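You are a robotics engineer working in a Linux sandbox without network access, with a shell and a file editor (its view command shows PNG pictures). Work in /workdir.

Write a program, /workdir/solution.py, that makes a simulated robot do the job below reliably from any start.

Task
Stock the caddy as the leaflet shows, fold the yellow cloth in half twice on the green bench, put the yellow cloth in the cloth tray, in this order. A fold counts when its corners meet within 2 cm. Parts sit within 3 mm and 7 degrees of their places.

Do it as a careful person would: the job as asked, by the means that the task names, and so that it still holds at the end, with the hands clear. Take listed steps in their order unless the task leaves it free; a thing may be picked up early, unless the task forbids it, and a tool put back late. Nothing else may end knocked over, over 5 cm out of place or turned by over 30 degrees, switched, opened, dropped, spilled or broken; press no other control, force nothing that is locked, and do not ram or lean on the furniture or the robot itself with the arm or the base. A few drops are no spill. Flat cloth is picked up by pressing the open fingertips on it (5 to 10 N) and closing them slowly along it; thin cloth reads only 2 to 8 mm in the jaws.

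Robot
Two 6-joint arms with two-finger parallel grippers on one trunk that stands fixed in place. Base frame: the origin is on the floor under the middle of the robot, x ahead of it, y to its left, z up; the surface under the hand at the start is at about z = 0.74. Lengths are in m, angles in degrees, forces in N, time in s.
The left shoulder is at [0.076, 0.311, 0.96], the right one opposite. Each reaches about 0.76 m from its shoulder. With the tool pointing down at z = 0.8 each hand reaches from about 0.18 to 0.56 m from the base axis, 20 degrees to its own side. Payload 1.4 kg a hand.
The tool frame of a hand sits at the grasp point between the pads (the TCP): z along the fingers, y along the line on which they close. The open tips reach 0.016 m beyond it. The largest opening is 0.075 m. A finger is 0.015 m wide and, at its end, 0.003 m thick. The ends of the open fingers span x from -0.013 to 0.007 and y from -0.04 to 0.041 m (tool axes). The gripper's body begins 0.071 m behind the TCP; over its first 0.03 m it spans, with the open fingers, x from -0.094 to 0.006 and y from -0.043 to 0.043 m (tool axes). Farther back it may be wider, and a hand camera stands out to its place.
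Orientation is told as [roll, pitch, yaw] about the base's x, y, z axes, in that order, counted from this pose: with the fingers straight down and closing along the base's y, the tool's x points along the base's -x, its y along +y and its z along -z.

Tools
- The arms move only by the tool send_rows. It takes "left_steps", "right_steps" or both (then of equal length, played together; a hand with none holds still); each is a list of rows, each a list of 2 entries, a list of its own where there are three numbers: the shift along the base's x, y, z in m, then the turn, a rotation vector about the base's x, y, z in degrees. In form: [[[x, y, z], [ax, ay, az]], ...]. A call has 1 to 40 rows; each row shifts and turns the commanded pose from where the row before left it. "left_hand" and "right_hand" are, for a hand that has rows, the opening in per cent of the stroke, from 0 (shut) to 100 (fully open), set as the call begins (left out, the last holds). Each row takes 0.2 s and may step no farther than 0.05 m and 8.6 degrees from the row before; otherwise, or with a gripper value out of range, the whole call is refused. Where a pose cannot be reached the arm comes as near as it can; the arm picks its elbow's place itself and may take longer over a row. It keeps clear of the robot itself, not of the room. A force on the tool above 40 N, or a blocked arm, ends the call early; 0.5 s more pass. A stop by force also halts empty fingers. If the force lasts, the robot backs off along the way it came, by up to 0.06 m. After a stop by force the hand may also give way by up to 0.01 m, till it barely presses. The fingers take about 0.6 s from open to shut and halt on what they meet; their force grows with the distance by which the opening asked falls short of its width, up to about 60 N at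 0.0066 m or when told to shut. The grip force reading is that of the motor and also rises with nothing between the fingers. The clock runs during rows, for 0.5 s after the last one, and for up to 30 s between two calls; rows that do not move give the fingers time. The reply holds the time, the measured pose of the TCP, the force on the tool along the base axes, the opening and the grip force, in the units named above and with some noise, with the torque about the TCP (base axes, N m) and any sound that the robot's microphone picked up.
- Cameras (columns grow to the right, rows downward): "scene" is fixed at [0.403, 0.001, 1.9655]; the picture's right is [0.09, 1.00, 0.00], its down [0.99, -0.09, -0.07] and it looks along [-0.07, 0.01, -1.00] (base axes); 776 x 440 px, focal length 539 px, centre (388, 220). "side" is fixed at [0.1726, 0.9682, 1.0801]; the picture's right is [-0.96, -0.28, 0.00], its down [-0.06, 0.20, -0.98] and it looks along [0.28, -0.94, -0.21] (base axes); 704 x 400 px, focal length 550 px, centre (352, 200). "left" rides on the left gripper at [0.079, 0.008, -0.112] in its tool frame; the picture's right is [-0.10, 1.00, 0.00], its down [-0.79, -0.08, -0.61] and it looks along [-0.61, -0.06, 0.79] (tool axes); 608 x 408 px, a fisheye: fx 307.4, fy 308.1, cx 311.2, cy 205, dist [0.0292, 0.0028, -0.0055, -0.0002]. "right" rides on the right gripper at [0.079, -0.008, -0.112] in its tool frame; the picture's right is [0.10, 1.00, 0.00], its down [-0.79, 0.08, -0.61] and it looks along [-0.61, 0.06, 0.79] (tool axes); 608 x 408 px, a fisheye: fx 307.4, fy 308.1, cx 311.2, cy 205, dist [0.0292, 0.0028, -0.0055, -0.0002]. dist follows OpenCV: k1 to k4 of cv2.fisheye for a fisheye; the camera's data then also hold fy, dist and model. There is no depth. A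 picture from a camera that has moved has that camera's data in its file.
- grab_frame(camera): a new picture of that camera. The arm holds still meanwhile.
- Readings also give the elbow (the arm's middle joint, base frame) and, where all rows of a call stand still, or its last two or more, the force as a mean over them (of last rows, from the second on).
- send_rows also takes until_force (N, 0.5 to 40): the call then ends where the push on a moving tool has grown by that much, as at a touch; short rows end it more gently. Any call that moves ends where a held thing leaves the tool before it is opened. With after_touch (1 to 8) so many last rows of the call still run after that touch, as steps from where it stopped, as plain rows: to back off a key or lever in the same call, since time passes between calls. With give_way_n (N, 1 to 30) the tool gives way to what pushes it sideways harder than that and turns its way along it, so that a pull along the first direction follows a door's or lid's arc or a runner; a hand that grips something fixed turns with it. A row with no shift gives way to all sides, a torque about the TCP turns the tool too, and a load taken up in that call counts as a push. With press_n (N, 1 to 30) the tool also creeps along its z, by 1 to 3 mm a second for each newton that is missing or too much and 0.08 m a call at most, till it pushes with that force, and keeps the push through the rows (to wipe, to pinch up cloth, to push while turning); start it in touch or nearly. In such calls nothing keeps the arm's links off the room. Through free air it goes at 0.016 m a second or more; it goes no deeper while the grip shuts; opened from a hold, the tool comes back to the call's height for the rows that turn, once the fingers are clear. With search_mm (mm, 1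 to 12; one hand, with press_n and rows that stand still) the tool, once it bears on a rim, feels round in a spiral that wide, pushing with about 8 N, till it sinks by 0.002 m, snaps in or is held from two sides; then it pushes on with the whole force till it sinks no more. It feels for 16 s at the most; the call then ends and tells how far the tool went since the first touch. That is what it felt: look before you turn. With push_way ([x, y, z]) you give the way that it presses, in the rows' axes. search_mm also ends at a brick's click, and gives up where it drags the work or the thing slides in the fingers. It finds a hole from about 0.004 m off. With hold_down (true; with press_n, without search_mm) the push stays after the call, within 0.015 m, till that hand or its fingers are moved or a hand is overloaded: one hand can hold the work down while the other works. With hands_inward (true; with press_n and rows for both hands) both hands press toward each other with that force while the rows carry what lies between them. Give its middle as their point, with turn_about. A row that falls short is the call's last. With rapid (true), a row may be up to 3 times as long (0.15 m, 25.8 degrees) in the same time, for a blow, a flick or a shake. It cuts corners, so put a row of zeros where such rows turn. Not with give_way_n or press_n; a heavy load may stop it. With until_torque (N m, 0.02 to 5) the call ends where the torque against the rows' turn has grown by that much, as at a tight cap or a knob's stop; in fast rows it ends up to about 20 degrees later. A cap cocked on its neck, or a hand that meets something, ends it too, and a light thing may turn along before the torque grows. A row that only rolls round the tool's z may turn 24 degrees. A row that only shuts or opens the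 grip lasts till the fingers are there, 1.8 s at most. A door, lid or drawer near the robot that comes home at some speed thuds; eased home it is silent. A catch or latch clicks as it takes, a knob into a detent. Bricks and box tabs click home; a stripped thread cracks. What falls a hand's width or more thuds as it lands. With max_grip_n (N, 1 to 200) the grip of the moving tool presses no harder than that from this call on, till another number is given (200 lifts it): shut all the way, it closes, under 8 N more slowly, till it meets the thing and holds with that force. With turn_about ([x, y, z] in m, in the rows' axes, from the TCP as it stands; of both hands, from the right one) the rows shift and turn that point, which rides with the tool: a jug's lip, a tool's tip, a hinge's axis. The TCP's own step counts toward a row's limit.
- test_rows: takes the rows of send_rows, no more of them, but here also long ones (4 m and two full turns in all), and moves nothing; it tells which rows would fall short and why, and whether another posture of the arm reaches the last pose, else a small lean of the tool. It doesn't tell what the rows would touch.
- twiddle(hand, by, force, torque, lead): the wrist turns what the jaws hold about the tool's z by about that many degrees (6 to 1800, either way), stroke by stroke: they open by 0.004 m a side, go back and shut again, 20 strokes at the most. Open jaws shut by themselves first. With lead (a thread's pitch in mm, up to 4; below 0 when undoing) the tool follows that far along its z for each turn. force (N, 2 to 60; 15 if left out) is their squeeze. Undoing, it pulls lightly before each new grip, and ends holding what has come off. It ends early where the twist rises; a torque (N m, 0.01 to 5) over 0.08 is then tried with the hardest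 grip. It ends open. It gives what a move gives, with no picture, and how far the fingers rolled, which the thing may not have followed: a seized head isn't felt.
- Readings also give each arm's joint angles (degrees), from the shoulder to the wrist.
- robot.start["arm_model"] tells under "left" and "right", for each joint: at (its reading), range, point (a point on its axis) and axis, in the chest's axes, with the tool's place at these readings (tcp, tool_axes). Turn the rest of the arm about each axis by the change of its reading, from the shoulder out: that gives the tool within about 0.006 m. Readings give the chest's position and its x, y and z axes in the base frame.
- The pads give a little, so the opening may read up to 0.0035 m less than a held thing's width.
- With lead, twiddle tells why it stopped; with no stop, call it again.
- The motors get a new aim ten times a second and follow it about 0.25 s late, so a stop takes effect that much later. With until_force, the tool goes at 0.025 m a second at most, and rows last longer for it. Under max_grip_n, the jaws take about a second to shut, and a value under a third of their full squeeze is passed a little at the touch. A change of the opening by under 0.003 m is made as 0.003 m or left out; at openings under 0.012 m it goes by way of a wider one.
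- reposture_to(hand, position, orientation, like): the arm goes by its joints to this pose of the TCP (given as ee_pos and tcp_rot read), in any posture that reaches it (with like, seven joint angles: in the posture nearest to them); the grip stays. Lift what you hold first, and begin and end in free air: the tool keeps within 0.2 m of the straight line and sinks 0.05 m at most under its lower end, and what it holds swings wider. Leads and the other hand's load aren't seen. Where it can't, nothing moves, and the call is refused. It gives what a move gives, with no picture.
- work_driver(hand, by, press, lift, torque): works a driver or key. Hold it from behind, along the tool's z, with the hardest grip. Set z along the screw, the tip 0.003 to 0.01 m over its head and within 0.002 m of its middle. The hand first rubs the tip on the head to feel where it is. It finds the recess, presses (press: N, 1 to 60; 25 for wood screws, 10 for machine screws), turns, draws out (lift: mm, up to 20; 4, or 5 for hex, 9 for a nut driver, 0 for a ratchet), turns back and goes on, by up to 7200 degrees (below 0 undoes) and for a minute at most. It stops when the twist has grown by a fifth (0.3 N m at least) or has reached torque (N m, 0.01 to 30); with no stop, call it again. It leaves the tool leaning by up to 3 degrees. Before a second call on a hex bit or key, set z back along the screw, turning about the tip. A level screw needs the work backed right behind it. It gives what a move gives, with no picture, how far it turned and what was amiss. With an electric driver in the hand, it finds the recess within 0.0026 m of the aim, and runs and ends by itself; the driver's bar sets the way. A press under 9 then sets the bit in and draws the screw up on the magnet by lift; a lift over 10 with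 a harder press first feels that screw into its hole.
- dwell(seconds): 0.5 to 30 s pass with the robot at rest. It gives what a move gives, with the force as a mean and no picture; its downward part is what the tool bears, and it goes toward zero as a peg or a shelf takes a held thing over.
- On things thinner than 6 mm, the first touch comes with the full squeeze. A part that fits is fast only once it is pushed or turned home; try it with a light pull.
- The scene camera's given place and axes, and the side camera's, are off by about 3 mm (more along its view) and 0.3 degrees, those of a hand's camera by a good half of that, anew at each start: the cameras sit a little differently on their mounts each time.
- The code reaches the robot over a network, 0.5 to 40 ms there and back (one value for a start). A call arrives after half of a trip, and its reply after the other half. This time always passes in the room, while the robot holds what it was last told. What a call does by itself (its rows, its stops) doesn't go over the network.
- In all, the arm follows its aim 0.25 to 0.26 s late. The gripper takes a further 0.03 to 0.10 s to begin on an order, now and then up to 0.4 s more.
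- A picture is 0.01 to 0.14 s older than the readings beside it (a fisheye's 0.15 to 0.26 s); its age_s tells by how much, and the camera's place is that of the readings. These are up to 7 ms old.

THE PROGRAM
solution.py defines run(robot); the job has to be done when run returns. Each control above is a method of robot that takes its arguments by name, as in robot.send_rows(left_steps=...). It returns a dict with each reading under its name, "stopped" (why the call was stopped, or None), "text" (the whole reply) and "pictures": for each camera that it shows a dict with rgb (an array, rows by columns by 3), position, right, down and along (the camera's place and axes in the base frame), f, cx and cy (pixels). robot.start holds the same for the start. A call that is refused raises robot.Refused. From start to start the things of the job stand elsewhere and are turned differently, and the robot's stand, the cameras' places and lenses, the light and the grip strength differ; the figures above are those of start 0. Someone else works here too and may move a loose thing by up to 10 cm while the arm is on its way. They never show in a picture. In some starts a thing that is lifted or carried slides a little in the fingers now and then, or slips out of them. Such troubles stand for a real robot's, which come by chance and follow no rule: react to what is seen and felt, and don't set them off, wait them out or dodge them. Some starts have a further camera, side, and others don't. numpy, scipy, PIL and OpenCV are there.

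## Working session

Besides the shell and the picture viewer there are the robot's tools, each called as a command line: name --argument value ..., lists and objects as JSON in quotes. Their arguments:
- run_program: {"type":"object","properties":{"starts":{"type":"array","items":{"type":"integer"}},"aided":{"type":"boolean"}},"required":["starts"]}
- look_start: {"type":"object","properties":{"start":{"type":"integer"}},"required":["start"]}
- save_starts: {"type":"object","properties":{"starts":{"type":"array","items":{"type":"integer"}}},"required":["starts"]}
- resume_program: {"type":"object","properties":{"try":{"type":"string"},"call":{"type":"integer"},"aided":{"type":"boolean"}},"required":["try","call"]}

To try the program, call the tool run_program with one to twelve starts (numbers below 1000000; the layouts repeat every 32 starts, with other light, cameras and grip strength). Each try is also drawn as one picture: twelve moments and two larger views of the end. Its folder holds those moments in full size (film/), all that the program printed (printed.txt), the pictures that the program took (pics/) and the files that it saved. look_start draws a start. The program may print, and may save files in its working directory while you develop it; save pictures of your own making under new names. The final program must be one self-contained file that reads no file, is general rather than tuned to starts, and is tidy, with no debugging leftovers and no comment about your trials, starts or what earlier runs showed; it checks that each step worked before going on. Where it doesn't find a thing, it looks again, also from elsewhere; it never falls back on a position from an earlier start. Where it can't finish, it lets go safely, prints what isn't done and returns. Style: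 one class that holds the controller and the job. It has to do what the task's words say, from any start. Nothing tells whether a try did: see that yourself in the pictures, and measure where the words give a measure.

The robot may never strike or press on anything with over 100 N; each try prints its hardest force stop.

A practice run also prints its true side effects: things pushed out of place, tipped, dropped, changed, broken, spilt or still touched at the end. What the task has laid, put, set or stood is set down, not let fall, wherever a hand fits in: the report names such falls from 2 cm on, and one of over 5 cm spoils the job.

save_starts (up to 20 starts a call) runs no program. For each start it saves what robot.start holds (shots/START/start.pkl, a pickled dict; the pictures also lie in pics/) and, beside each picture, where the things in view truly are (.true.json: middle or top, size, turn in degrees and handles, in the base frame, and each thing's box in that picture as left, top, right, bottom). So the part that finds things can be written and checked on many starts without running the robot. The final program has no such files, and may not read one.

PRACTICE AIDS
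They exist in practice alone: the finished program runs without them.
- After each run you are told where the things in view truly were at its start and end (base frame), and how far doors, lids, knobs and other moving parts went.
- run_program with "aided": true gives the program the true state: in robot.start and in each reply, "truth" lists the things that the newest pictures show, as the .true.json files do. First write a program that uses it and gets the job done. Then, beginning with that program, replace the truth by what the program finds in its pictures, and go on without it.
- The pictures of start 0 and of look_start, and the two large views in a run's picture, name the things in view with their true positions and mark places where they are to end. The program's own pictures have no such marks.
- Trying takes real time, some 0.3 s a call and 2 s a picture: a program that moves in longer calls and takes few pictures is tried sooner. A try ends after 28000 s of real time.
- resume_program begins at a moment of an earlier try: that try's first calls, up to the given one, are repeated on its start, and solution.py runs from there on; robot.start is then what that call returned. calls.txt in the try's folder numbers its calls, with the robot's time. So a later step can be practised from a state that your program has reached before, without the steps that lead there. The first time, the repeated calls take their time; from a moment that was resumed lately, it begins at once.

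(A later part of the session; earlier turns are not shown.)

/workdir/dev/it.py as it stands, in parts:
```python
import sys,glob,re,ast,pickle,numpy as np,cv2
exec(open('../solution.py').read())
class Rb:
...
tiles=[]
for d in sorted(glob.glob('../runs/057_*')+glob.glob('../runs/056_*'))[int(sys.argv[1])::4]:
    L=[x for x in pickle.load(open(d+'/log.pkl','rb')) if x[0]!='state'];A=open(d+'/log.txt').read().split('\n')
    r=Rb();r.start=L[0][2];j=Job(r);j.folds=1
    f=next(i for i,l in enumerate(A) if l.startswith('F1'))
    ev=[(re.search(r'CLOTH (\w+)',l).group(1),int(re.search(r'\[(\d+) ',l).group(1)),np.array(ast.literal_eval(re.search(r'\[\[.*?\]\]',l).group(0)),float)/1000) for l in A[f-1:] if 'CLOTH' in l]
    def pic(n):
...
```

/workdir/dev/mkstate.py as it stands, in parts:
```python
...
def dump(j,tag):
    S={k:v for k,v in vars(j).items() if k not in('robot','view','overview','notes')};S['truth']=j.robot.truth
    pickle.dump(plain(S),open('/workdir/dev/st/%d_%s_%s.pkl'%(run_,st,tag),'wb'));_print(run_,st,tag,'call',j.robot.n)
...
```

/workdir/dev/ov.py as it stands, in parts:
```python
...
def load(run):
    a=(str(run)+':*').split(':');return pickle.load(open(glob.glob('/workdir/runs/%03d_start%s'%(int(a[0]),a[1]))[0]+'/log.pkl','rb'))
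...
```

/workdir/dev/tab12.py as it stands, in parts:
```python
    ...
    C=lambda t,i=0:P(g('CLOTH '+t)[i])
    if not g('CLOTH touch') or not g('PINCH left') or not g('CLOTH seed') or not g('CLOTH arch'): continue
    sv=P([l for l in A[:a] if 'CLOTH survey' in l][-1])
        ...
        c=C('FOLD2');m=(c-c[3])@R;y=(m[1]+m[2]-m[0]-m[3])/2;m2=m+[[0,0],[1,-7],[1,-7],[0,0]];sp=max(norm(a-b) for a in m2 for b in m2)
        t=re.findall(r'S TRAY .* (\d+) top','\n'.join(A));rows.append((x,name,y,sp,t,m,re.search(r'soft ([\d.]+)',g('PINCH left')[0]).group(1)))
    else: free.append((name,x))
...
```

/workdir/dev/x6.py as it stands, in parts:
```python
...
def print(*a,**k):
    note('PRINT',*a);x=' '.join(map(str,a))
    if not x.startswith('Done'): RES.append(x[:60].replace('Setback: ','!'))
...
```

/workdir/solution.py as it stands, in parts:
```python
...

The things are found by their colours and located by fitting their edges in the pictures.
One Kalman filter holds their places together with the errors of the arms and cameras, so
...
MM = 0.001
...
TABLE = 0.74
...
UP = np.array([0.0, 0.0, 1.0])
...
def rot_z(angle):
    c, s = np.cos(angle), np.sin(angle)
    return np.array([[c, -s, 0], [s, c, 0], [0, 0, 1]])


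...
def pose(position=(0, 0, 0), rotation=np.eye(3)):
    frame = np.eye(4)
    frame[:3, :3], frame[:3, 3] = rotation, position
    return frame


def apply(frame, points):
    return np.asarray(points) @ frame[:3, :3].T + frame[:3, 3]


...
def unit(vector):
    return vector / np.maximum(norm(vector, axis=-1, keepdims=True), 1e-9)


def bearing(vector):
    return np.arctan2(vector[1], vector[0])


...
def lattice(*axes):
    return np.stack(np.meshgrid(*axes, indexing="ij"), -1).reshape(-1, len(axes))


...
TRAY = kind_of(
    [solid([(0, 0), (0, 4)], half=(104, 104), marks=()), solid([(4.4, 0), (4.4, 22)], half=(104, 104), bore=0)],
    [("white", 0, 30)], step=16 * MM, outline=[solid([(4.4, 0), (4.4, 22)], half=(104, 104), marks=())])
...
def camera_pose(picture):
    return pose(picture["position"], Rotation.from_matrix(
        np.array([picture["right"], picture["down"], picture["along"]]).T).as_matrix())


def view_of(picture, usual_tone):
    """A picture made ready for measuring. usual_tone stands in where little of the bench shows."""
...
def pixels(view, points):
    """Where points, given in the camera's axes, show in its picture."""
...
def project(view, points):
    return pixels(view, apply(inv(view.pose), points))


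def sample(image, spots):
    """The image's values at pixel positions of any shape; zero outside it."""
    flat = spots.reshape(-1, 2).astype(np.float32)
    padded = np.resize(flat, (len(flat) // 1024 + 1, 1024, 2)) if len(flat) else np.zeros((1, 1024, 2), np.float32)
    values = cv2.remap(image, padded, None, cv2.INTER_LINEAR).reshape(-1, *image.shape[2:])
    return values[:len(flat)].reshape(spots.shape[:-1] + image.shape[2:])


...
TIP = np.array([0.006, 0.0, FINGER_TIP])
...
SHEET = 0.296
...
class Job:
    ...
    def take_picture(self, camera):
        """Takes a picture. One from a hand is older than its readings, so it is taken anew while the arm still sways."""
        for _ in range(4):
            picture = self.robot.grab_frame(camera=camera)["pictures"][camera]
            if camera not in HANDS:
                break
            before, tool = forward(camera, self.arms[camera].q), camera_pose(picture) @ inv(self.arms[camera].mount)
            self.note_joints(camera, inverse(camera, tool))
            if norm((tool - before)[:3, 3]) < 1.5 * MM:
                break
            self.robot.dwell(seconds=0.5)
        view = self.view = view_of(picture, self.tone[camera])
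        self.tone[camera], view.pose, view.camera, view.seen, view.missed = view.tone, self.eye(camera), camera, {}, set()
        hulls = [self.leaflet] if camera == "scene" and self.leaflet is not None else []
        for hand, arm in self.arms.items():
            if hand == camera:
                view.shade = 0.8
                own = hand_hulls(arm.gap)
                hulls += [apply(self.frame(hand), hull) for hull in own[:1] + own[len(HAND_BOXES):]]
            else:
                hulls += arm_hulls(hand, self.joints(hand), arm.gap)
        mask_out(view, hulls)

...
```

View /workdir/dev/m3.png

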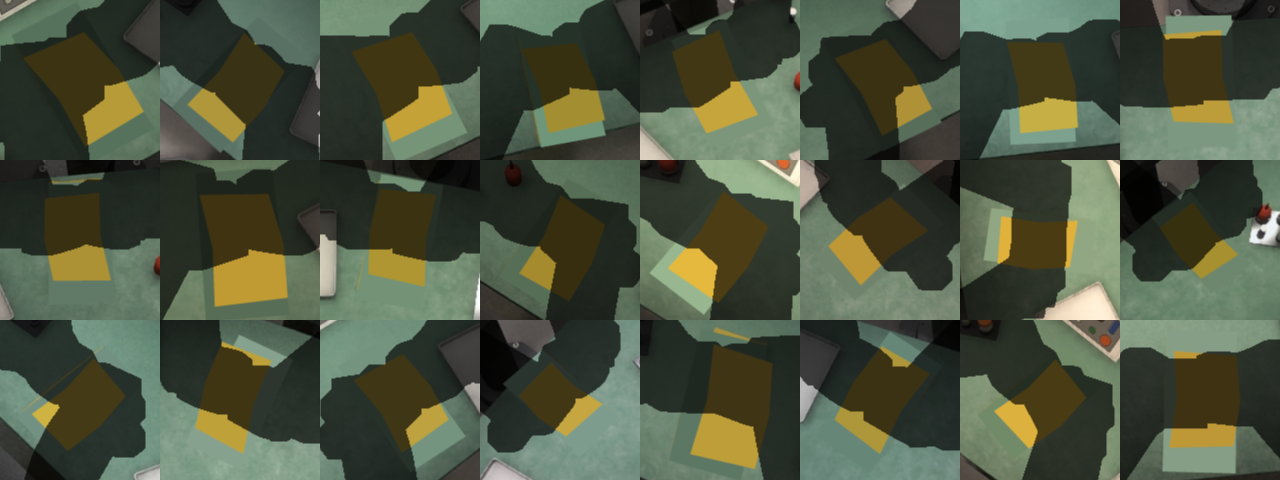

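```bash
cd /workdir/dev; cat > it2.py <<'E'
import sys,glob,re,ast,pickle,numpy as np,cv2
exec(open('../solution.py').read())
for d in sorted(glob.glob('../runs/057_*')+glob.glob('../runs/056_*')+glob.glob('../runs/055_*'))[int(sys.argv[1])::4]:
    LL=pickle.load(open(d+'/log.pkl','rb'));A=open(d+'/log.txt').read().split('\n')
    idx=[i for i,x in enumerate(LL) if x[0]!='state']
    f=next((i for i,l in enumerate(A) if l.startswith('F1')),None)
    if f is None: continue
    ev=[(re.search(r'CLOTH (\w+)',l).group(1),int(re.search(r'\[(\d+) ',l).group(1)),np.array(ast.literal_eval(re.search(r'\[\[.*?\]\]',l).group(0)),float)/1000) for l in A[f-1:] if 'CLOTH' in l]
    for k,(t,n,c) in enumerate(ev):
        if t=='survey': c0=c
        if t!='pinched' or any(e[0]=='FOLD2' for e in ev[:k]): continue
        u=unit((c0[1]+c0[2]-c0[0]-c0[3])*(1,1,0));v=np.cross(UP,u)
        i=idx[n]
        while not(LL[i][0]=='grab_frame' and LL[i][1]['camera']=='left'): i-=1
        p=LL[i][2]['pictures']['left'];s=i
        while not(LL[s][0]=='state' and LL[s][1]['camera']=='left'): s-=1
        g=s
        while not(LL[g][0]=='grab_frame' and LL[g][1]['camera']=='left'): g-=1
        eye=camera_pose(p);E0=camera_pose(LL[g][2]['pictures']['left']);eye=pose(eye[:3,3]+(LL[s][1]['eye']-E0)[:3,3],eye[:3,:3]@E0[:3,:3].T@LL[s][1]['eye'][:3,:3])
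        view=view_of(p,np.array([-0.2,-0.18,4.6],np.float32));view.pose=eye
        o=c.mean(0)*(1,1,0)+(TABLE+.001)*UP;X,Y=np.meshgrid(np.arange(-.16,.16,.001),np.arange(.04,-.1,-.001))
        q=pixels(view,apply(inv(eye),o+X[...,None]*u+Y[...,None]*v)).astype(np.float32)
        im=cv2.remap(p['rgb'],q[...,0],q[...,1],cv2.INTER_LINEAR)[...,::-1].copy()
        nr=min(c[0],c[3],key=lambda x:x@u);fr=max(c[1],c[2],key=lambda x:x@u)
        nxt=next((e[2] for e in ev[k:k+5] if e[0]=='FOLD2'),None)
        cv2.putText(im,'%s in%.0f lag%.0f %s'%(d[-4:],(SHEET-(fr-nr)@u)*1000,(c[3]-c[0])@u*1000,'' if nxt is None else 'F%.0f'%(1000*max(norm(a-b) for a in nxt for b in nxt))),(2,12),0,.45,(255,255,255))
        cv2.imwrite('/tmp/i2_%02d_%s_%d.png'%(abs((c[3]-c[0])@u*1000),d[-4:],k),im)
        if d[-4:]=='1159': cv2.imwrite('/tmp/raw.png',p['rgb'][...,::-1])
E
rm -f /tmp/i2_*.png; for i in 0 1 2 3; do OMP_NUM_THREADS=1 timeout 200 python it2.py $i & done; wait; python - <<'E'
import glob,cv2,numpy as np
fs=sorted(glob.glob('/tmp/i2_*.png'));print(len(fs));fs=fs[:12]+fs[-20:]
t=[cv2.imread(f) for f in fs]
while len(t)%4:t.append(t[0]*0)
cv2.imwrite('/workdir/dev/m3.png',np.vstack([np.hstack(t[i:i+4]) for i in range(0,len(t),4)]))
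E
```

```text
65
```

View /workdir/dev/m3.png

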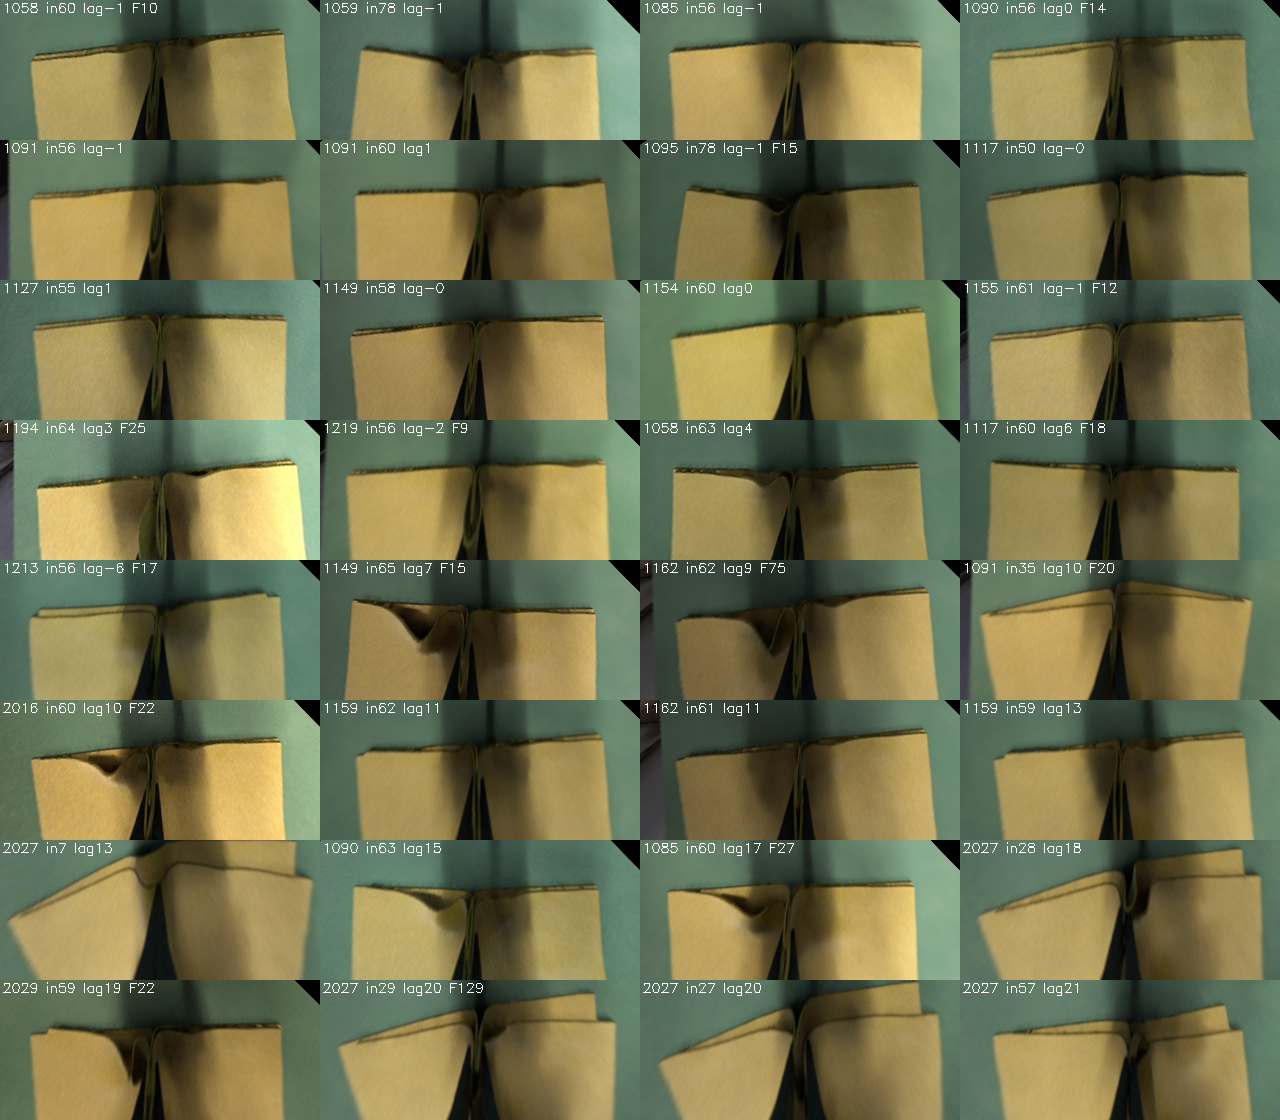

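```bash
cd /workdir/dev; sed -n 1,50p ../src/b_vision.py; sed -n '/^def view_of/,/^$/p;/^def table_map/,/^$/p;/^def lattice/,/^$/p' ../src/*.py; cat > it3.py <<'E'
import sys,glob,re,ast,pickle,numpy as np,cv2
exec(open('../solution.py').read())
out=[]
for d in sorted(sum([glob.glob('../runs/%03d_*'%r) for r in(54,55,56,57)],[]))[int(sys.argv[1])::4]:
    LL=pickle.load(open(d+'/log.pkl','rb'));A=open(d+'/log.txt').read().split('\n')
    idx=[i for i,x in enumerate(LL) if x[0]!='state']
    f=next((i for i,l in enumerate(A) if l.startswith('F1')),None)
    if f is None: continue
    ev=[(re.search(r'CLOTH (\w+)',l).group(1),int(re.search(r'\[(\d+) ',l).group(1)),np.array(ast.literal_eval(re.search(r'\[\[.*?\]\]',l).group(0)),float)/1000,l) for l in A[f-1:] if 'CLOTH' in l]
    for k,(t,n,c,l) in enumerate(ev):
        if t=='survey': c0=c
        if t!='pinched' or any(e[0]=='FOLD2' for e in ev[:k]): continue
        u=unit((c0[1]+c0[2]-c0[0]-c0[3])*(1,1,0));v=np.cross(UP,u);R=np.c_[u,v]
        i=idx[n]
        while not(LL[i][0]=='grab_frame' and LL[i][1]['camera']=='left'): i-=1
        p=LL[i][2]['pictures']['left'];s=i
        while not(LL[s][0]=='state' and LL[s][1]['camera']=='left'): s-=1
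        g=s
        while not(LL[g][0]=='grab_frame' and LL[g][1]['camera']=='left'): g-=1
        eye=camera_pose(p);E0=camera_pose(LL[g][2]['pictures']['left']);S=LL[s][1];eye=pose(eye[:3,3]+(S['eye']-E0)[:3,3],eye[:3,:3]@E0[:3,:3].T@S['eye'][:3,:3])
        tip=apply(eye@inv(S['eye'])@S['frames']['left'],TIP);tone=np.array([-0.2,-0.18,4.6],np.float32);tone=view_of(LL[g][2]['pictures']['left'],tone).tone
        nr=min(c[0],c[3],key=lambda x:x@u);fr=max(c[1],c[2],key=lambda x:x@u)
        nxt=next((e[2] for e in ev[k:k+5] if e[0]=='FOLD2'),None);F=None if nxt is None else (nxt-nxt[3])@R*1000
        t=re.findall(r'S TRAY .* (\d+) top','\n'.join(A))
        out.append(dict(name=d[9:11]+':'+d.split('start')[1],k=k,p=p,eye=eye,tip=tip,u=u,tone=tone,intake=(SHEET-(fr-nr)@u)*1000,lag=(c[3]-c[0])@u*1000,lag2=(c[1]-c[2])@u*1000,F=F,T=t[0] if t and F is not None else '',
            gap=re.search(r'soft ([\d.]+)',[x for x in A[:A.index(l)] if 'PINCH left' in x][-1]).group(1)))
pickle.dump(out,open('/tmp/pin%s.pkl'%sys.argv[1],'wb'))
E
for i in 0 1 2 3; do OMP_NUM_THREADS=1 timeout 200 python it3.py $i & done; wait; cat > it4.py <<'E'
import pickle,numpy as np,cv2
exec(open('../solution.py').read())
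D=sum([pickle.load(open('/tmp/pin%d.pkl'%i,'rb')) for i in range(4)],[]);D=[x for x in D if x['name']!='56:2027'];print(len(D))
D.sort(key=lambda x:-max(x['lag'],x['lag2']));t=[]
for x in D[:24]+D[30::3][:16]:
    view=view_of(x['p'],x['tone']);u=x['u'];v=np.cross(UP,u);o=x['tip']*(1,1,0)+(TABLE+.002)*UP
    X,Y=np.meshgrid(np.arange(-.145,.145,.0009),np.arange(.05,-.04,-.0009))
    q=pixels(view,apply(inv(x['eye']),o+X[...,None]*u+Y[...,None]*v)).astype(np.float32)
    im=cv2.remap(x['p']['rgb'],q[...,0],q[...,1],cv2.INTER_CUBIC)[...,::-1].copy();F=x['F']
    cv2.putText(im,'%s in%.0f lag%.0f/%.0f %s'%(x['name'],x['intake'],x['lag'],x['lag2'],'' if F is None else 'F%.0f'%max(norm(a-b) for a in F for b in F)),(2,12),0,.42,(255,255,255));t.append(im)
while len(t)%4:t.append(t[0]*0)
cv2.imwrite('m3.png',np.vstack([np.hstack(t[i:i+4]) for i in range(0,len(t),4)]))
E
OMP_NUM_THREADS=1 python it4.py
```

```text
# ---------------------------------------------------------------- pictures

# A tone is (log red/green, log blue/green, log brightness), each less that of the bench. A colour is
# a streak in the first two, from its pale end to its deep one, with a width and a range of brightness.
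COLOURS = {
    "bench": ((0, 0), (0, 0), 0.07, -0.8, 0.35), "grey": ((0.2, 0.11), (0.25, 0.21), 0.07, -1.5, 1.3),
    "white": ((0.2, 0.11), (0.23, 0.2), 0.1, 0.2, 1.5), "label": ((0.19, 0.07), (0.13, 0.31), 0.09, -0.8, 0.4),
    "black": ((0.07, 0.04), (0.25, 0.11), 0.17, -3, -0.65), "murky": ((0.02, -0.04), (0.42, -0.19), 0.12, -1.9, -0.6),
    "brown": ((0.35, -0.04), (0.74, -0.34), 0.13, -2, -0.45), "yellow": ((0.32, -0.42), (0.34, -0.9), 0.17, -1, 0.7),
    "orange": ((0.7, -0.28), (0.9, -1.0), 0.14, -0.9, 0.6), "red": ((0.72, -0.02), (1.27, -0.16), 0.15, -1.8, 0.1),
    "purple": ((0.16, 0.3), (0.54, 0.81), 0.11, -1.6, -0.3), "blue": ((-0.06, 0.45), (-0.38, 0.91), 0.17, -1.5, 0.4),
    "green": ((-0.22, -0.14), (-0.58, -0.39), 0.11, -1.2, 0.3),
}


def likeness(tones, colour, shade=0.0):
    """How well tones match a colour, from 0 to 1. shade is how much darker it may be than in the open."""
    pale, deep, width, darkest, brightest = COLOURS[colour]
    red, blue, light = tones[..., 0] - pale[0], tones[..., 1] - pale[1], tones[..., 2]
    dr, db = deep[0] - pale[0], deep[1] - pale[1]
    depth = np.clip((red * dr + blue * db) / (dr ** 2 + db ** 2 + 1e-9), 0, 1)
    aside = np.maximum(np.hypot(red - depth * dr, blue - depth * db) - width, 0)
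    return np.exp(-((aside / 0.04) ** 2 + ((light - np.clip(light, darkest - shade, brightest)) / 0.15) ** 2) / 2)


def camera_pose(picture):
    return pose(picture["position"], Rotation.from_matrix(
        np.array([picture["right"], picture["down"], picture["along"]]).T).as_matrix())


def view_of(picture, usual_tone):
    """A picture made ready for measuring. usual_tone stands in where little of the bench shows."""
    rgb = picture["rgb"].astype(np.float32)
    logs = np.log(cv2.GaussianBlur(rgb, (0, 0), 0.8) + 8)
    tones = np.dstack([logs[..., 0] - logs[..., 1], logs[..., 2] - logs[..., 1], logs.mean(2)])
    bench = (tones[..., 0] < -0.1) & (tones[..., 0] > -0.42) & (tones[..., 1] < 0.02) & (tones[..., 2] > 3.5)
    tone = np.median(tones[bench], 0) if bench.sum() > 4000 else usual_tone
    tones -= tone
    weight, light = (cv2.blur(cv2.blur(layer.astype(np.float32), (61, 61)), (61, 61))
                     for layer in (bench, bench * tones[..., 2]))
    tones[..., 2] -= light / (weight + 0.01)
    return Bag(image=cv2.GaussianBlur(np.log(rgb + 20), (0, 0), 0.6), tones=tones, tone=tone,
               clear=np.ones(bench.shape, np.uint8), pose=camera_pose(picture), shade=0.0,
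               focal=np.array([picture["f"], picture.get("fy", picture["f"])]),
               centre=np.array([picture["cx"], picture["cy"]]),
               fisheye=np.array(picture["dist"]) if picture.get("model") == "fisheye" else None)


def lattice(*axes):
    return np.stack(np.meshgrid(*axes, indexing="ij"), -1).reshape(-1, len(axes))

def view_of(picture, usual_tone):
    """A picture made ready for measuring. usual_tone stands in where little of the bench shows."""
    rgb = picture["rgb"].astype(np.float32)
    logs = np.log(cv2.GaussianBlur(rgb, (0, 0), 0.8) + 8)
    tones = np.dstack([logs[..., 0] - logs[..., 1], logs[..., 2] - logs[..., 1], logs.mean(2)])
    bench = (tones[..., 0] < -0.1) & (tones[..., 0] > -0.42) & (tones[..., 1] < 0.02) & (tones[..., 2] > 3.5)
    tone = np.median(tones[bench], 0) if bench.sum() > 4000 else usual_tone
    tones -= tone
    weight, light = (cv2.blur(cv2.blur(layer.astype(np.float32), (61, 61)), (61, 61))
                     for layer in (bench, bench * tones[..., 2]))
    tones[..., 2] -= light / (weight + 0.01)
    return Bag(image=cv2.GaussianBlur(np.log(rgb + 20), (0, 0), 0.6), tones=tones, tone=tone,
               clear=np.ones(bench.shape, np.uint8), pose=camera_pose(picture), shade=0.0,
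               focal=np.array([picture["f"], picture.get("fy", picture["f"])]),
               centre=np.array([picture["cx"], picture["cy"]]),
               fisheye=np.array(picture["dist"]) if picture.get("model") == "fisheye" else None)

def table_map(view, layer, height=TABLE, cell=CELL):
    """A layer of the picture laid out on a level plane, and the place of each of its cells."""
    xs, ys = np.arange(0.1, 1.1, cell), np.arange(-0.85, 0.85, cell)
    places = lattice(xs, ys, [height]).reshape(len(xs), len(ys), 3)
    return sample(layer.astype(np.float32), project(view, places)), places

95
```

View /workdir/dev/m3.png

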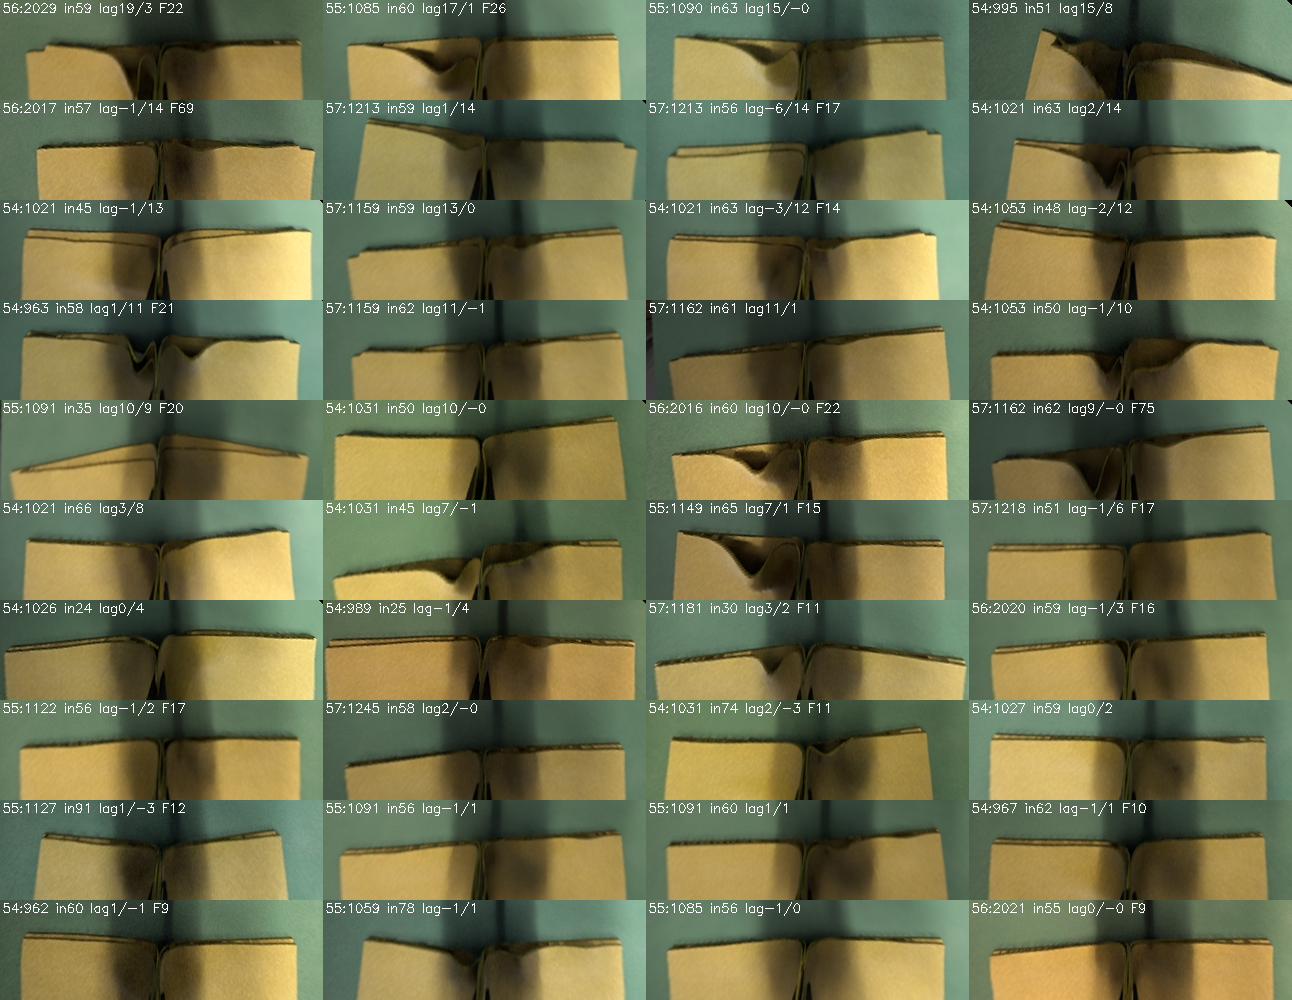

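```bash
cd /workdir/dev; sed -n '/^def sample/,/^$/p;/^def project/,/^$/p' ../src/*.py; cat > seam.py <<'E'
def open_edge(view, frame):
    xs, ys = np.arange(10, 175) * MM, np.arange(60, -60, -1) * MM
    tones = sample(view.tones, project(view, apply(frame, lattice(xs, ys, [0]).reshape(len(xs), len(ys), 3))))
    cloth = np.clip((tones[..., 0] - 0.08) / 0.16, 0, 1)
    cloth *= cv2.dilate(ndimage.binary_propagation(np.outer(xs < 0.08, ys < -0.04), mask=cloth > 0.5).astype(np.uint8), np.ones((5, 5), np.uint8))
    edge = len(ys) - cloth.sum(1)
    row = int(np.median(edge[70:85]))
    end = cloth[:, row + 12:row + 18].mean(1)[40:].sum() + 40
    k = int(end)
    line = np.polyfit(np.arange(k - 45, k - 17), edge[k - 45:k - 17], 1)
    step = (edge - np.polyval(line, np.arange(len(xs))))[k - 8:k - 3].mean()
    light = cv2.GaussianBlur(tones[..., 2], (0, 0), 1)
    depth = np.arange(len(ys)) - edge[:, None]
    rise = np.pad(light[:, 4:] - light[:, :-4], ((0, 0), (2, 2)))
    gape = np.where((rise > 0.2) & (depth > 0) & (depth < 40), depth, 0).max(1)[8:k - 8]
    return xs[0] + end * MM, step, np.sort(gape)[-8]
E
cat > it5.py <<'E'
import pickle,numpy as np,cv2
from scipy import ndimage
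exec(open('../solution.py').read());exec(open('seam.py').read())
D=sum([pickle.load(open('/tmp/pin%d.pkl'%i,'rb')) for i in range(4)],[]);D=[x for x in D if x['name']!='56:2027']
D.sort(key=lambda x:-max(x['lag'],x['lag2']))
for x in D:
    view=view_of(x['p'],x['tone']);view.pose=x['eye'];u=x['u'];o=x['tip']*(1,1,0)+(TABLE+.002)*UP;F=x['F']
    fr=pose(o,rot_z(bearing(u)))
    try: a,b=open_edge(view,fr@np.diag([-1,1,1,1])),open_edge(view,fr)
    except Exception as e: print(x['name'],repr(e));continue
    s=''
    if F is not None:
        m2=F+[[0,0],[1,-6],[1,-6],[0,0]];s='y%3.0f%3.0f sp%.0f T%s'%(*((F[1]+F[2]-F[0]-F[3])/2),max(norm(a-b) for a in m2 for b in m2),x['T'])
    print('%-7s in%3.0f/%3.0f lag%3.0f%3.0f | r%4.0f%4.0f st%5.1f%5.1f gp%3.0f%3.0f g%s %s'%(x['name'],x['intake'],(SHEET-a[0]-b[0])*1000,x['lag'],x['lag2'],a[0]*1000,b[0]*1000,a[1],b[1],a[2],b[2],x['gap'],s))
E
OMP_NUM_THREADS=1 python it5.py
```

```text
def project(view, points):
    return pixels(view, apply(inv(view.pose), points))

def sample(image, spots):
    """The image's values at pixel positions of any shape; zero outside it."""
    flat = spots.reshape(-1, 2).astype(np.float32)
    padded = np.resize(flat, (len(flat) // 1024 + 1, 1024, 2)) if len(flat) else np.zeros((1, 1024, 2), np.float32)
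    values = cv2.remap(image, padded, None, cv2.INTER_LINEAR).reshape(-1, *image.shape[2:])
    return values[:len(flat)].reshape(spots.shape[:-1] + image.shape[2:])

56:2029 in 59/ 46 lag 19  3 | r 123 127 st  8.2 -0.2 gp 33 11 g4.7 y  7 -4 sp26 T25
55:1085 in 60/ 50 lag 17  1 | r 125 122 st -0.6  0.3 gp 33  7 g4.6 y  5 16 sp25 T
55:1090 in 63/ 51 lag 15 -0 | r 121 124 st  0.2  0.4 gp 40 12 g4.8 
54:995  in 51/ 78 lag 15  8 | r  91 127 st 15.7 -0.6 gp 39 17 g13.2 
56:2017 in 57/ 44 lag -1 14 | r 113 138 st  1.7  6.0 gp  7 12 g4.8 y 43-10 sp72 T57
57:1213 in 59/ 47 lag  1 14 | r 110 138 st  0.4 14.1 gp 17  5 g4.4 
57:1213 in 56/ 47 lag -6 14 | r 127 122 st  6.4  5.6 gp 12  5 g4.8 y -2  6 sp17 T16
54:1021 in 63/ 54 lag  2 14 | r 108 135 st  0.2  4.1 gp 39 11 g4.6 
54:1021 in 45/ 35 lag -1 13 | r 126 135 st  1.8  2.0 gp 13 11 g5.3 
57:1159 in 59/ 45 lag 13  0 | r 125 126 st 13.5  1.2 gp  8 14 g5.3 
54:1021 in 63/ 52 lag -3 12 | r 127 117 st  3.1  4.4 gp  9 11 g4.4 y  2  2 sp16 T
54:1053 in 48/ 39 lag -2 12 | r 126 132 st  3.6  3.0 gp 10  7 g4.4 
54:963  in 58/ 44 lag  1 11 | r 127 125 st  0.3  4.2 gp 21 23 g4.2 y  1  0 sp22 T
57:1159 in 62/ 49 lag 11 -1 | r 121 126 st  4.9  2.5 gp  9  9 g11.8 
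57:1162 in 61/ 45 lag 11  1 | r 126 125 st  7.8  0.9 gp  8 10 g4.7 
54:1053 in 50/ 35 lag -1 10 | r 127 134 st  1.4  3.1 gp 20 29 g12.5 
55:1091 in 35/ 26 lag 10  9 | r 137 133 st  2.5  8.5 gp 17 13 g3.4 y  2 -1 sp23 T
54:1031 in 50/ 38 lag 10 -0 | r 136 122 st  2.1  2.7 gp  6  8 g12.5 
56:2016 in 60/ 48 lag 10 -0 | r 123 125 st  8.2  1.3 gp 38 10 g4.5 y  9 -6 sp26 T19
57:1162 in 62/ 43 lag  9 -0 | r 126 127 st  3.0  1.3 gp 39 13 g6.1 y 30 23 sp72 T20
54:1021 in 66/ 56 lag  3  8 | r 124 117 st  0.1  2.8 gp  7  8 g5.0 
54:1031 in 45/ 34 lag  7 -1 | r 137 125 st  5.1  1.2 gp 31 19 g13.5 
55:1149 in 65/ 52 lag  7  1 | r 120 124 st -0.6  0.9 gp 39  8 g5.5 y  6 -3 sp18 T
57:1218 in 51/ 38 lag -1  6 | r 130 128 st  1.9  2.9 gp  9  5 g4.3 y  7  4 sp20 T22
55:1117 in 60/ 48 lag  6  2 | r 122 125 st -0.0  0.3 gp  8  7 g5.3 y  2 -2 sp22 T
56:2017 in 40/ 47 lag -1  6 | r 111 139 st  1.5  0.0 gp  5  6 g12.6 
54:999  in 60/ 49 lag  4  5 | r 125 122 st -0.3  0.2 gp  8  7 g4.6 
54:999  in 29/ 12 lag  0  5 | r 146 139 st  1.6  0.7 gp  8  9 g3.3 
55:1122 in 55/ 40 lag -2  4 | r 128 128 st  2.2  0.2 gp  7  6 g6.6 
55:1058 in 63/ 50 lag  4  1 | r 123 123 st -0.1  0.5 gp 15 15 g5.6 
54:1026 in 24/ 13 lag  0  4 | r 143 140 st  2.2  0.4 gp  9  8 g3.0 
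56:2024 in 34/ 27 lag  0  4 | r 134 135 st -0.0 -0.4 gp  8  7 g4.9 y  4 14 sp13 T14
54:1027 in 59/ 51 lag  2  4 | r  91 154 st  2.0  7.1 gp 17  8 g4.3 
54:989  in 25/ 14 lag -1  4 | r 145 136 st  3.0  0.4 gp 10 13 g4.2 
54:989  in 55/ 51 lag  1  4 | r 124 121 st  0.2  0.3 gp  7  9 g4.5 
57:1154 in 64/ 48 lag  3 -1 | r 121 127 st -1.2  1.3 gp 21 12 g5.4 y 18  5 sp35 T17
57:1181 in 30/ 14 lag  3  2 | r 139 143 st  0.6  1.2 gp 27  8 g5.0 y  4 -3 sp15 T11
57:1194 in 64/ 39 lag  3 -2 | r 126 131 st -0.4 11.2 gp  7 10 g8.2 y 10 -8 sp30 T36
54:995  in 57/ 43 lag  0  3 | r 128 124 st  1.1  0.1 gp  9  7 g4.6 
56:2020 in 59/ 46 lag -1  3 | r 127 124 st  2.1 -0.1 gp  8  7 g4.6 y  5 -3 sp20 T20
54:963  in 54/ 55 lag -1  3 | r  92 150 st  7.7  0.7 gp  8  7 g14.0 
55:1117 in 50/ 36 lag -0  3 | r 134 126 st  2.5  0.0 gp  8  9 g5.1 
55:1122 in 56/ 41 lag -1  2 | r 129 126 st  1.0  0.3 gp  6  7 g4.3 y  6 -4 sp22 T
54:999  in 59/ 44 lag  1  2 | r 129 123 st  0.1 -0.1 gp  8 11 g4.6 y  0  6 sp14 T
54:1026 in 59/ 46 lag -1  2 | r 127 123 st  1.0 -0.2 gp  7  9 g4.2 y  3  2 sp16 T
57:1245 in 58/ 42 lag  2 -0 | r 127 127 st  3.5  1.6 gp  7  8 g5.0 
54:994  in 59/ 45 lag  1  2 | r 125 126 st -0.1  0.3 gp  9  8 g4.6 y  4  1 sp18 T
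54:963  in 57/ 48 lag  1  2 | r 126 121 st  0.4  0.0 gp  5 10 g4.2 
54:1031 in 74/ 61 lag  2 -3 | r 126 109 st  0.4  3.9 gp  6 10 g5.0 y  0 -3 sp14 T
55:1095 in 54/ 37 lag -1  2 | r 117 142 st  2.2  0.5 gp  9  6 g9.1 
57:1219 in 27/ 14 lag -1  2 | r 138 144 st  0.1  0.9 gp  7  9 g4.8 
54:1027 in 59/ 45 lag  0  2 | r 127 123 st  1.0  0.7 gp  8  8 g5.1 
55:1123 in 56/ 37 lag  1  2 | r 132 127 st  0.1  1.2 gp  7  8 g4.5 
54:1027 in 58/ 15 lag -0  2 | r 174 107 st  7.0  3.6 gp 38  9 g5.9 y-21-12 sp32 T
55:1127 in 91/ 75 lag  1 -3 | r 111 110 st  1.2  3.4 gp  9  8 g4.7 y  5  2 sp14 T
54:967  in 52/ 35 lag  1 -0 | r 133 128 st  2.0  1.7 gp  8  7 g8.8 
57:1219 in 56/ 37 lag -2  1 | r 132 126 st  1.9  0.8 gp  7  8 g4.8 y  3  0 sp10 T8
55:1091 in 56/ 39 lag -1  1 | r 132 125 st  1.2  1.1 gp  8  8 g5.3 
57:1187 in 60/ 43 lag  1 -0 | r 125 128 st -0.1  2.0 gp  7  8 g5.9 y  4 -2 sp15 T12
57:1218 in 55/ 42 lag -2  1 | r 131 123 st  4.3  0.5 gp  9  8 g5.5 
55:1091 in 60/ 46 lag  1  1 | r 128 122 st  0.5  0.5 gp  6 12 g4.3 
55:1123 in 56/ 37 lag -2  1 | r 132 127 st  2.3  0.9 gp  8  8 g5.5 y  5 -4 sp19 T
57:1245 in 56/ 41 lag -2  1 | r 130 125 st  3.0  0.2 gp  8  8 g6.0 y -1 30 sp27 T21
54:967  in 62/ 46 lag -1  1 | r 127 122 st  1.4  0.4 gp  9  7 g5.6 y  0  7 sp7 T
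54:994  in 27/  9 lag  0  1 | r 144 143 st  1.9  0.4 gp 10  8 g4.1 
57:1187 in 57/ 39 lag -1  1 | r 130 127 st  3.2  1.9 gp  6  8 g5.2 
54:962  in 60/ 46 lag  1 -1 | r 127 123 st  1.2  1.0 gp  9  8 g6.0 y  3 -1 sp13 T
57:1181 in 57/ 41 lag -1  1 | r 129 126 st  5.2  0.4 gp  9  9 g4.6 
54:994  in 58/ 42 lag  0  1 | r 127 127 st  2.1  1.3 gp 15 10 g5.5 
55:1059 in 78/ 60 lag -1  1 | r 111 125 st  2.4  0.9 gp 14 13 g5.2 
55:1127 in 55/ 44 lag  1  1 | r 128 124 st  4.7  0.5 gp  8  7 g4.7 
54:962  in 57/ 42 lag -1  1 | r 130 124 st  1.4  1.1 gp  9 10 g6.7 
55:1085 in 56/ 44 lag -1  0 | r 128 124 st  1.8  0.7 gp  6  8 g5.0 
55:1149 in 58/ 43 lag -0  0 | r 128 125 st  4.0  0.6 gp  8  9 g4.9 
55:1090 in 56/ 42 lag  0 -0 | r 130 125 st  0.1  1.2 gp 12 11 g4.8 y  4  1 sp16 T
56:2021 in 55/ 39 lag  0 -0 | r 128 129 st  6.8  2.0 gp  7  8 g4.7 y  4  0 sp12 T9
54:1026 in 65/ 53 lag  0 -0 | r 126 117 st -0.1  0.4 gp  7  8 g5.0 
57:1194 in 59/ 35 lag  0 -1 | r 135 126 st  4.6  4.7 gp  8 14 g6.7 
57:1154 in 60/ 42 lag  0 -0 | r 129 125 st  5.2  2.0 gp  6 12 g4.9 
56:2028 in 55/ 38 lag  0 -1 | r 130 127 st  9.3  1.3 gp  5  7 g4.4 y -1  8 sp12 T11
54:995  in 63/ 42 lag -2  0 | r 132 123 st  5.7  1.3 gp 13  8 g4.6 y  2  3 sp19 T
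57:1159 in 72/ 55 lag -0 -1 | r 114 127 st  0.2  1.9 gp  6  8 g6.1 y 12-10 sp24 T23
57:1191 in 58/ 38 lag -1 -0 | r 133 125 st  7.6  1.3 gp  9  7 g5.0 y  1  3 sp10 T10
55:1059 in 60/ 40 lag -2 -0 | r 129 127 st  2.4  1.2 gp  7 11 g5.0 y  5 -3 sp19 T
55:1058 in 60/ 43 lag -1 -0 | r 129 124 st  0.4  1.1 gp 10 13 g6.1 y  4  1 sp11 T
57:1155 in 61/ 43 lag -1 -0 | r 128 125 st  0.9  0.8 gp 10  8 g5.2 y  7 -1 sp14 T10
56:2022 in 55/ 34 lag -1 -0 | r 132 129 st  9.7  1.5 gp  6  7 g4.9 y  2  1 sp10 T10
56:2025 in 73/ 60 lag -1 -0 | r 112 124 st  0.0  1.1 gp  8  8 g5.3 y  9 -5 sp18 T18
57:1191 in 61/ 46 lag -1 -0 | r 125 124 st  3.0  1.1 gp  8  7 g6.0 
57:1155 in 57/ 43 lag -1 -0 | r 130 123 st  2.9  0.9 gp  9  9 g5.0 
56:2030 in 71/ 54 lag -1 -0 | r 114 127 st  1.6  1.2 gp  7  8 g4.8 y 13 -7 sp22 T28
56:2026 in 87/ 69 lag -1 -2 | r 114 113 st  1.9  2.5 gp  7  8 g7.2 y  1  3 sp5 T18
54:962  in 61/ 43 lag -1 -1 | r 130 123 st  3.6  2.2 gp 11 15 g5.7 
55:1095 in 78/ 61 lag -1 -2 | r 112 123 st  1.9  1.8 gp 15  7 g5.9 y  8  2 sp16 T
54:967  in 77/ 60 lag -2 -2 | r 128 108 st  1.7  2.8 gp  8  7 g5.0 
```

```bash
cd /workdir/dev; cat > seam.py <<'E'
def open_edge(view, frame):
    xs, ys = np.arange(175) * MM, np.arange(60, -70, -1) * MM
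    spots = project(view, apply(frame, lattice(xs, ys, [0]).reshape(len(xs), len(ys), 3)))
    tones, image = sample(view.tones, spots), sample(view.image, spots)
    rough = np.argmax(ndimage.minimum_filter1d(tones[..., 0], 3, axis=1) > 0.16, axis=1)
    line = np.polyval(np.polyfit(xs[65:100], rough[65:100], 1), xs)
    rows = np.clip(line[:, None] + np.arange(-14, 40), 0, len(ys) - 1)
    strip = np.dstack([np.broadcast_to(rows, rows.shape), np.broadcast_to(np.arange(len(xs))[:, None], rows.shape)])
    tones, image = sample(tones, strip), sample(image, strip)
    unlike = norm(image - np.median(image[:, 1:6], axis=1)[:, None], axis=2)
    edge = 6 + np.clip(1.5 - np.maximum.accumulate(unlike[:, 6:30], axis=1) / 0.25, 0, 1).sum(1)
    redness = tones[:, 19:24, 0].mean(1)
    end = 80 + np.argmax(redness[80:] < np.median(redness[70:95]) / 2)
    k = end
    line = np.polyfit(np.arange(k - 45, k - 17), edge[k - 45:k - 17], 1)
    step = (edge - np.polyval(line, np.arange(len(xs))))[k - 8:k - 3].mean()
    light = cv2.GaussianBlur(tones[..., 2], (0, 0), 1)
    rise = light[:, 4:] - light[:, :-4]
    gape = np.where(rise > 0.2, np.arange(2, 52) - edge[:, None], 0).max(1)[18:k - 8]
    global DBG;DBG=(image,edge,k)
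    return end * MM, step, np.sort(gape)[-8]
E
cat > it5.py <<'E'
import pickle,numpy as np,cv2
from scipy import ndimage
exec(open('../solution.py').read());exec(open('seam.py').read())
D=sum([pickle.load(open('/tmp/pin%d.pkl'%i,'rb')) for i in range(4)],[]);D=[x for x in D if x['name']!='56:2027' and float(x['gap'])<7.8]
R=[]
for x in D:
    view=view_of(x['p'],x['tone']);view.pose=x['eye'];u=x['u'];o=x['tip']*(1,1,0)+(TABLE+.002)*UP;F=x['F']
    fr=pose(o,rot_z(bearing(u)));s=''
    if F is not None:
        m2=F+[[0,0],[1,-6],[1,-6],[0,0]];s='y%3.0f%3.0f sp%.0f T%s'%(*((F[1]+F[2]-F[0]-F[3])/2),max(norm(a-b) for a in m2 for b in m2),x['T'])
    for f,lag,w in((fr@np.diag([-1,1,1,1]),x['lag'],'n'),(fr,x['lag2'],'f')):
        a=open_edge(view,f);im,e,k=DBG;t=np.clip(np.exp(im)-20,0,255).astype('uint8').transpose(1,0,2)[:32,max(k-45,0):k+8,::-1]
        t=cv2.resize(t,(53*3,32*3),interpolation=cv2.INTER_CUBIC)
        for c in range(0,53,2):
            if 0<=k-45+c<175: cv2.circle(t,(c*3+1,int(e[k-45+c]*3)-6),0,(0,0,255))
        cv2.putText(t,'%s%s l%.0f s%.1f'%(x['name'][3:],w,lag,a[1]),(2,90),0,.42,(255,255,255));R.append((lag,a,x['name']+w,s,t))
print('lag>=5:',*['%s l%.0f s%.1f g%.0f |'%(n,l,a[1],a[2]) for l,a,n,s,t in sorted(R,key=lambda r:-r[0]) if l>=5])
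G=[r for r in R if r[0]<5];print('steps',np.sort([r[1][1] for r in G]).round(1)[[0,10,40,70,*range(-25,0)]]);print('gapes',np.sort([r[1][2] for r in G]).round()[[0,70,*range(-15,0)]])
T=[r[4] for r in sorted(R,key=lambda r:-r[0])[:24]]+[r[4] for r in sorted(G,key=lambda r:-r[1][1])[:24]]+[r[4] for r in G[::8][:16]]
while len(T)%8:T.append(T[0]*0)
cv2.imwrite('m3.png',np.vstack([np.hstack(T[i:i+8]) for i in range(0,len(T),8)]))
E
OMP_NUM_THREADS=1 python it5.py
```

```text
lag>=5: 56:2029n l19 s9.4 g34 | 55:1085n l17 s1.4 g35 | 55:1090n l15 s4.0 g27 | 56:2017f l14 s4.3 g14 | 57:1213f l14 s8.2 g10 | 57:1213f l14 s6.9 g11 | 54:1021f l14 s3.8 g13 | 54:1021f l13 s3.1 g14 | 57:1159n l13 s7.5 g10 | 54:1021f l12 s6.0 g13 | 54:1053f l12 s6.2 g10 | 54:963f l11 s5.2 g24 | 57:1162n l11 s5.1 g10 | 55:1091n l10 s0.9 g19 | 56:2016n l10 s2.1 g39 | 55:1091f l9 s0.1 g14 | 57:1162n l9 s6.0 g40 | 54:1021f l8 s4.8 g12 | 55:1149n l7 s3.6 g39 | 57:1218f l6 s4.8 g10 | 55:1117n l6 s3.0 g10 | 54:999f l5 s1.8 g10 | 54:999f l5 s1.7 g12 |
steps [-0.8 -0.1  0.8  1.4  2.6  2.6  2.6  2.6  2.7  2.8  2.8  2.8  2.8  2.9
  3.   3.2  3.2  3.2  3.2  3.3  3.3  3.3  3.4  3.5  3.5  4.3  4.3  4.4
 11.5]
gapes [ 9. 10. 17. 17. 17. 17. 18. 18. 18. 20. 20. 22. 22. 23. 28. 38. 41.]
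```

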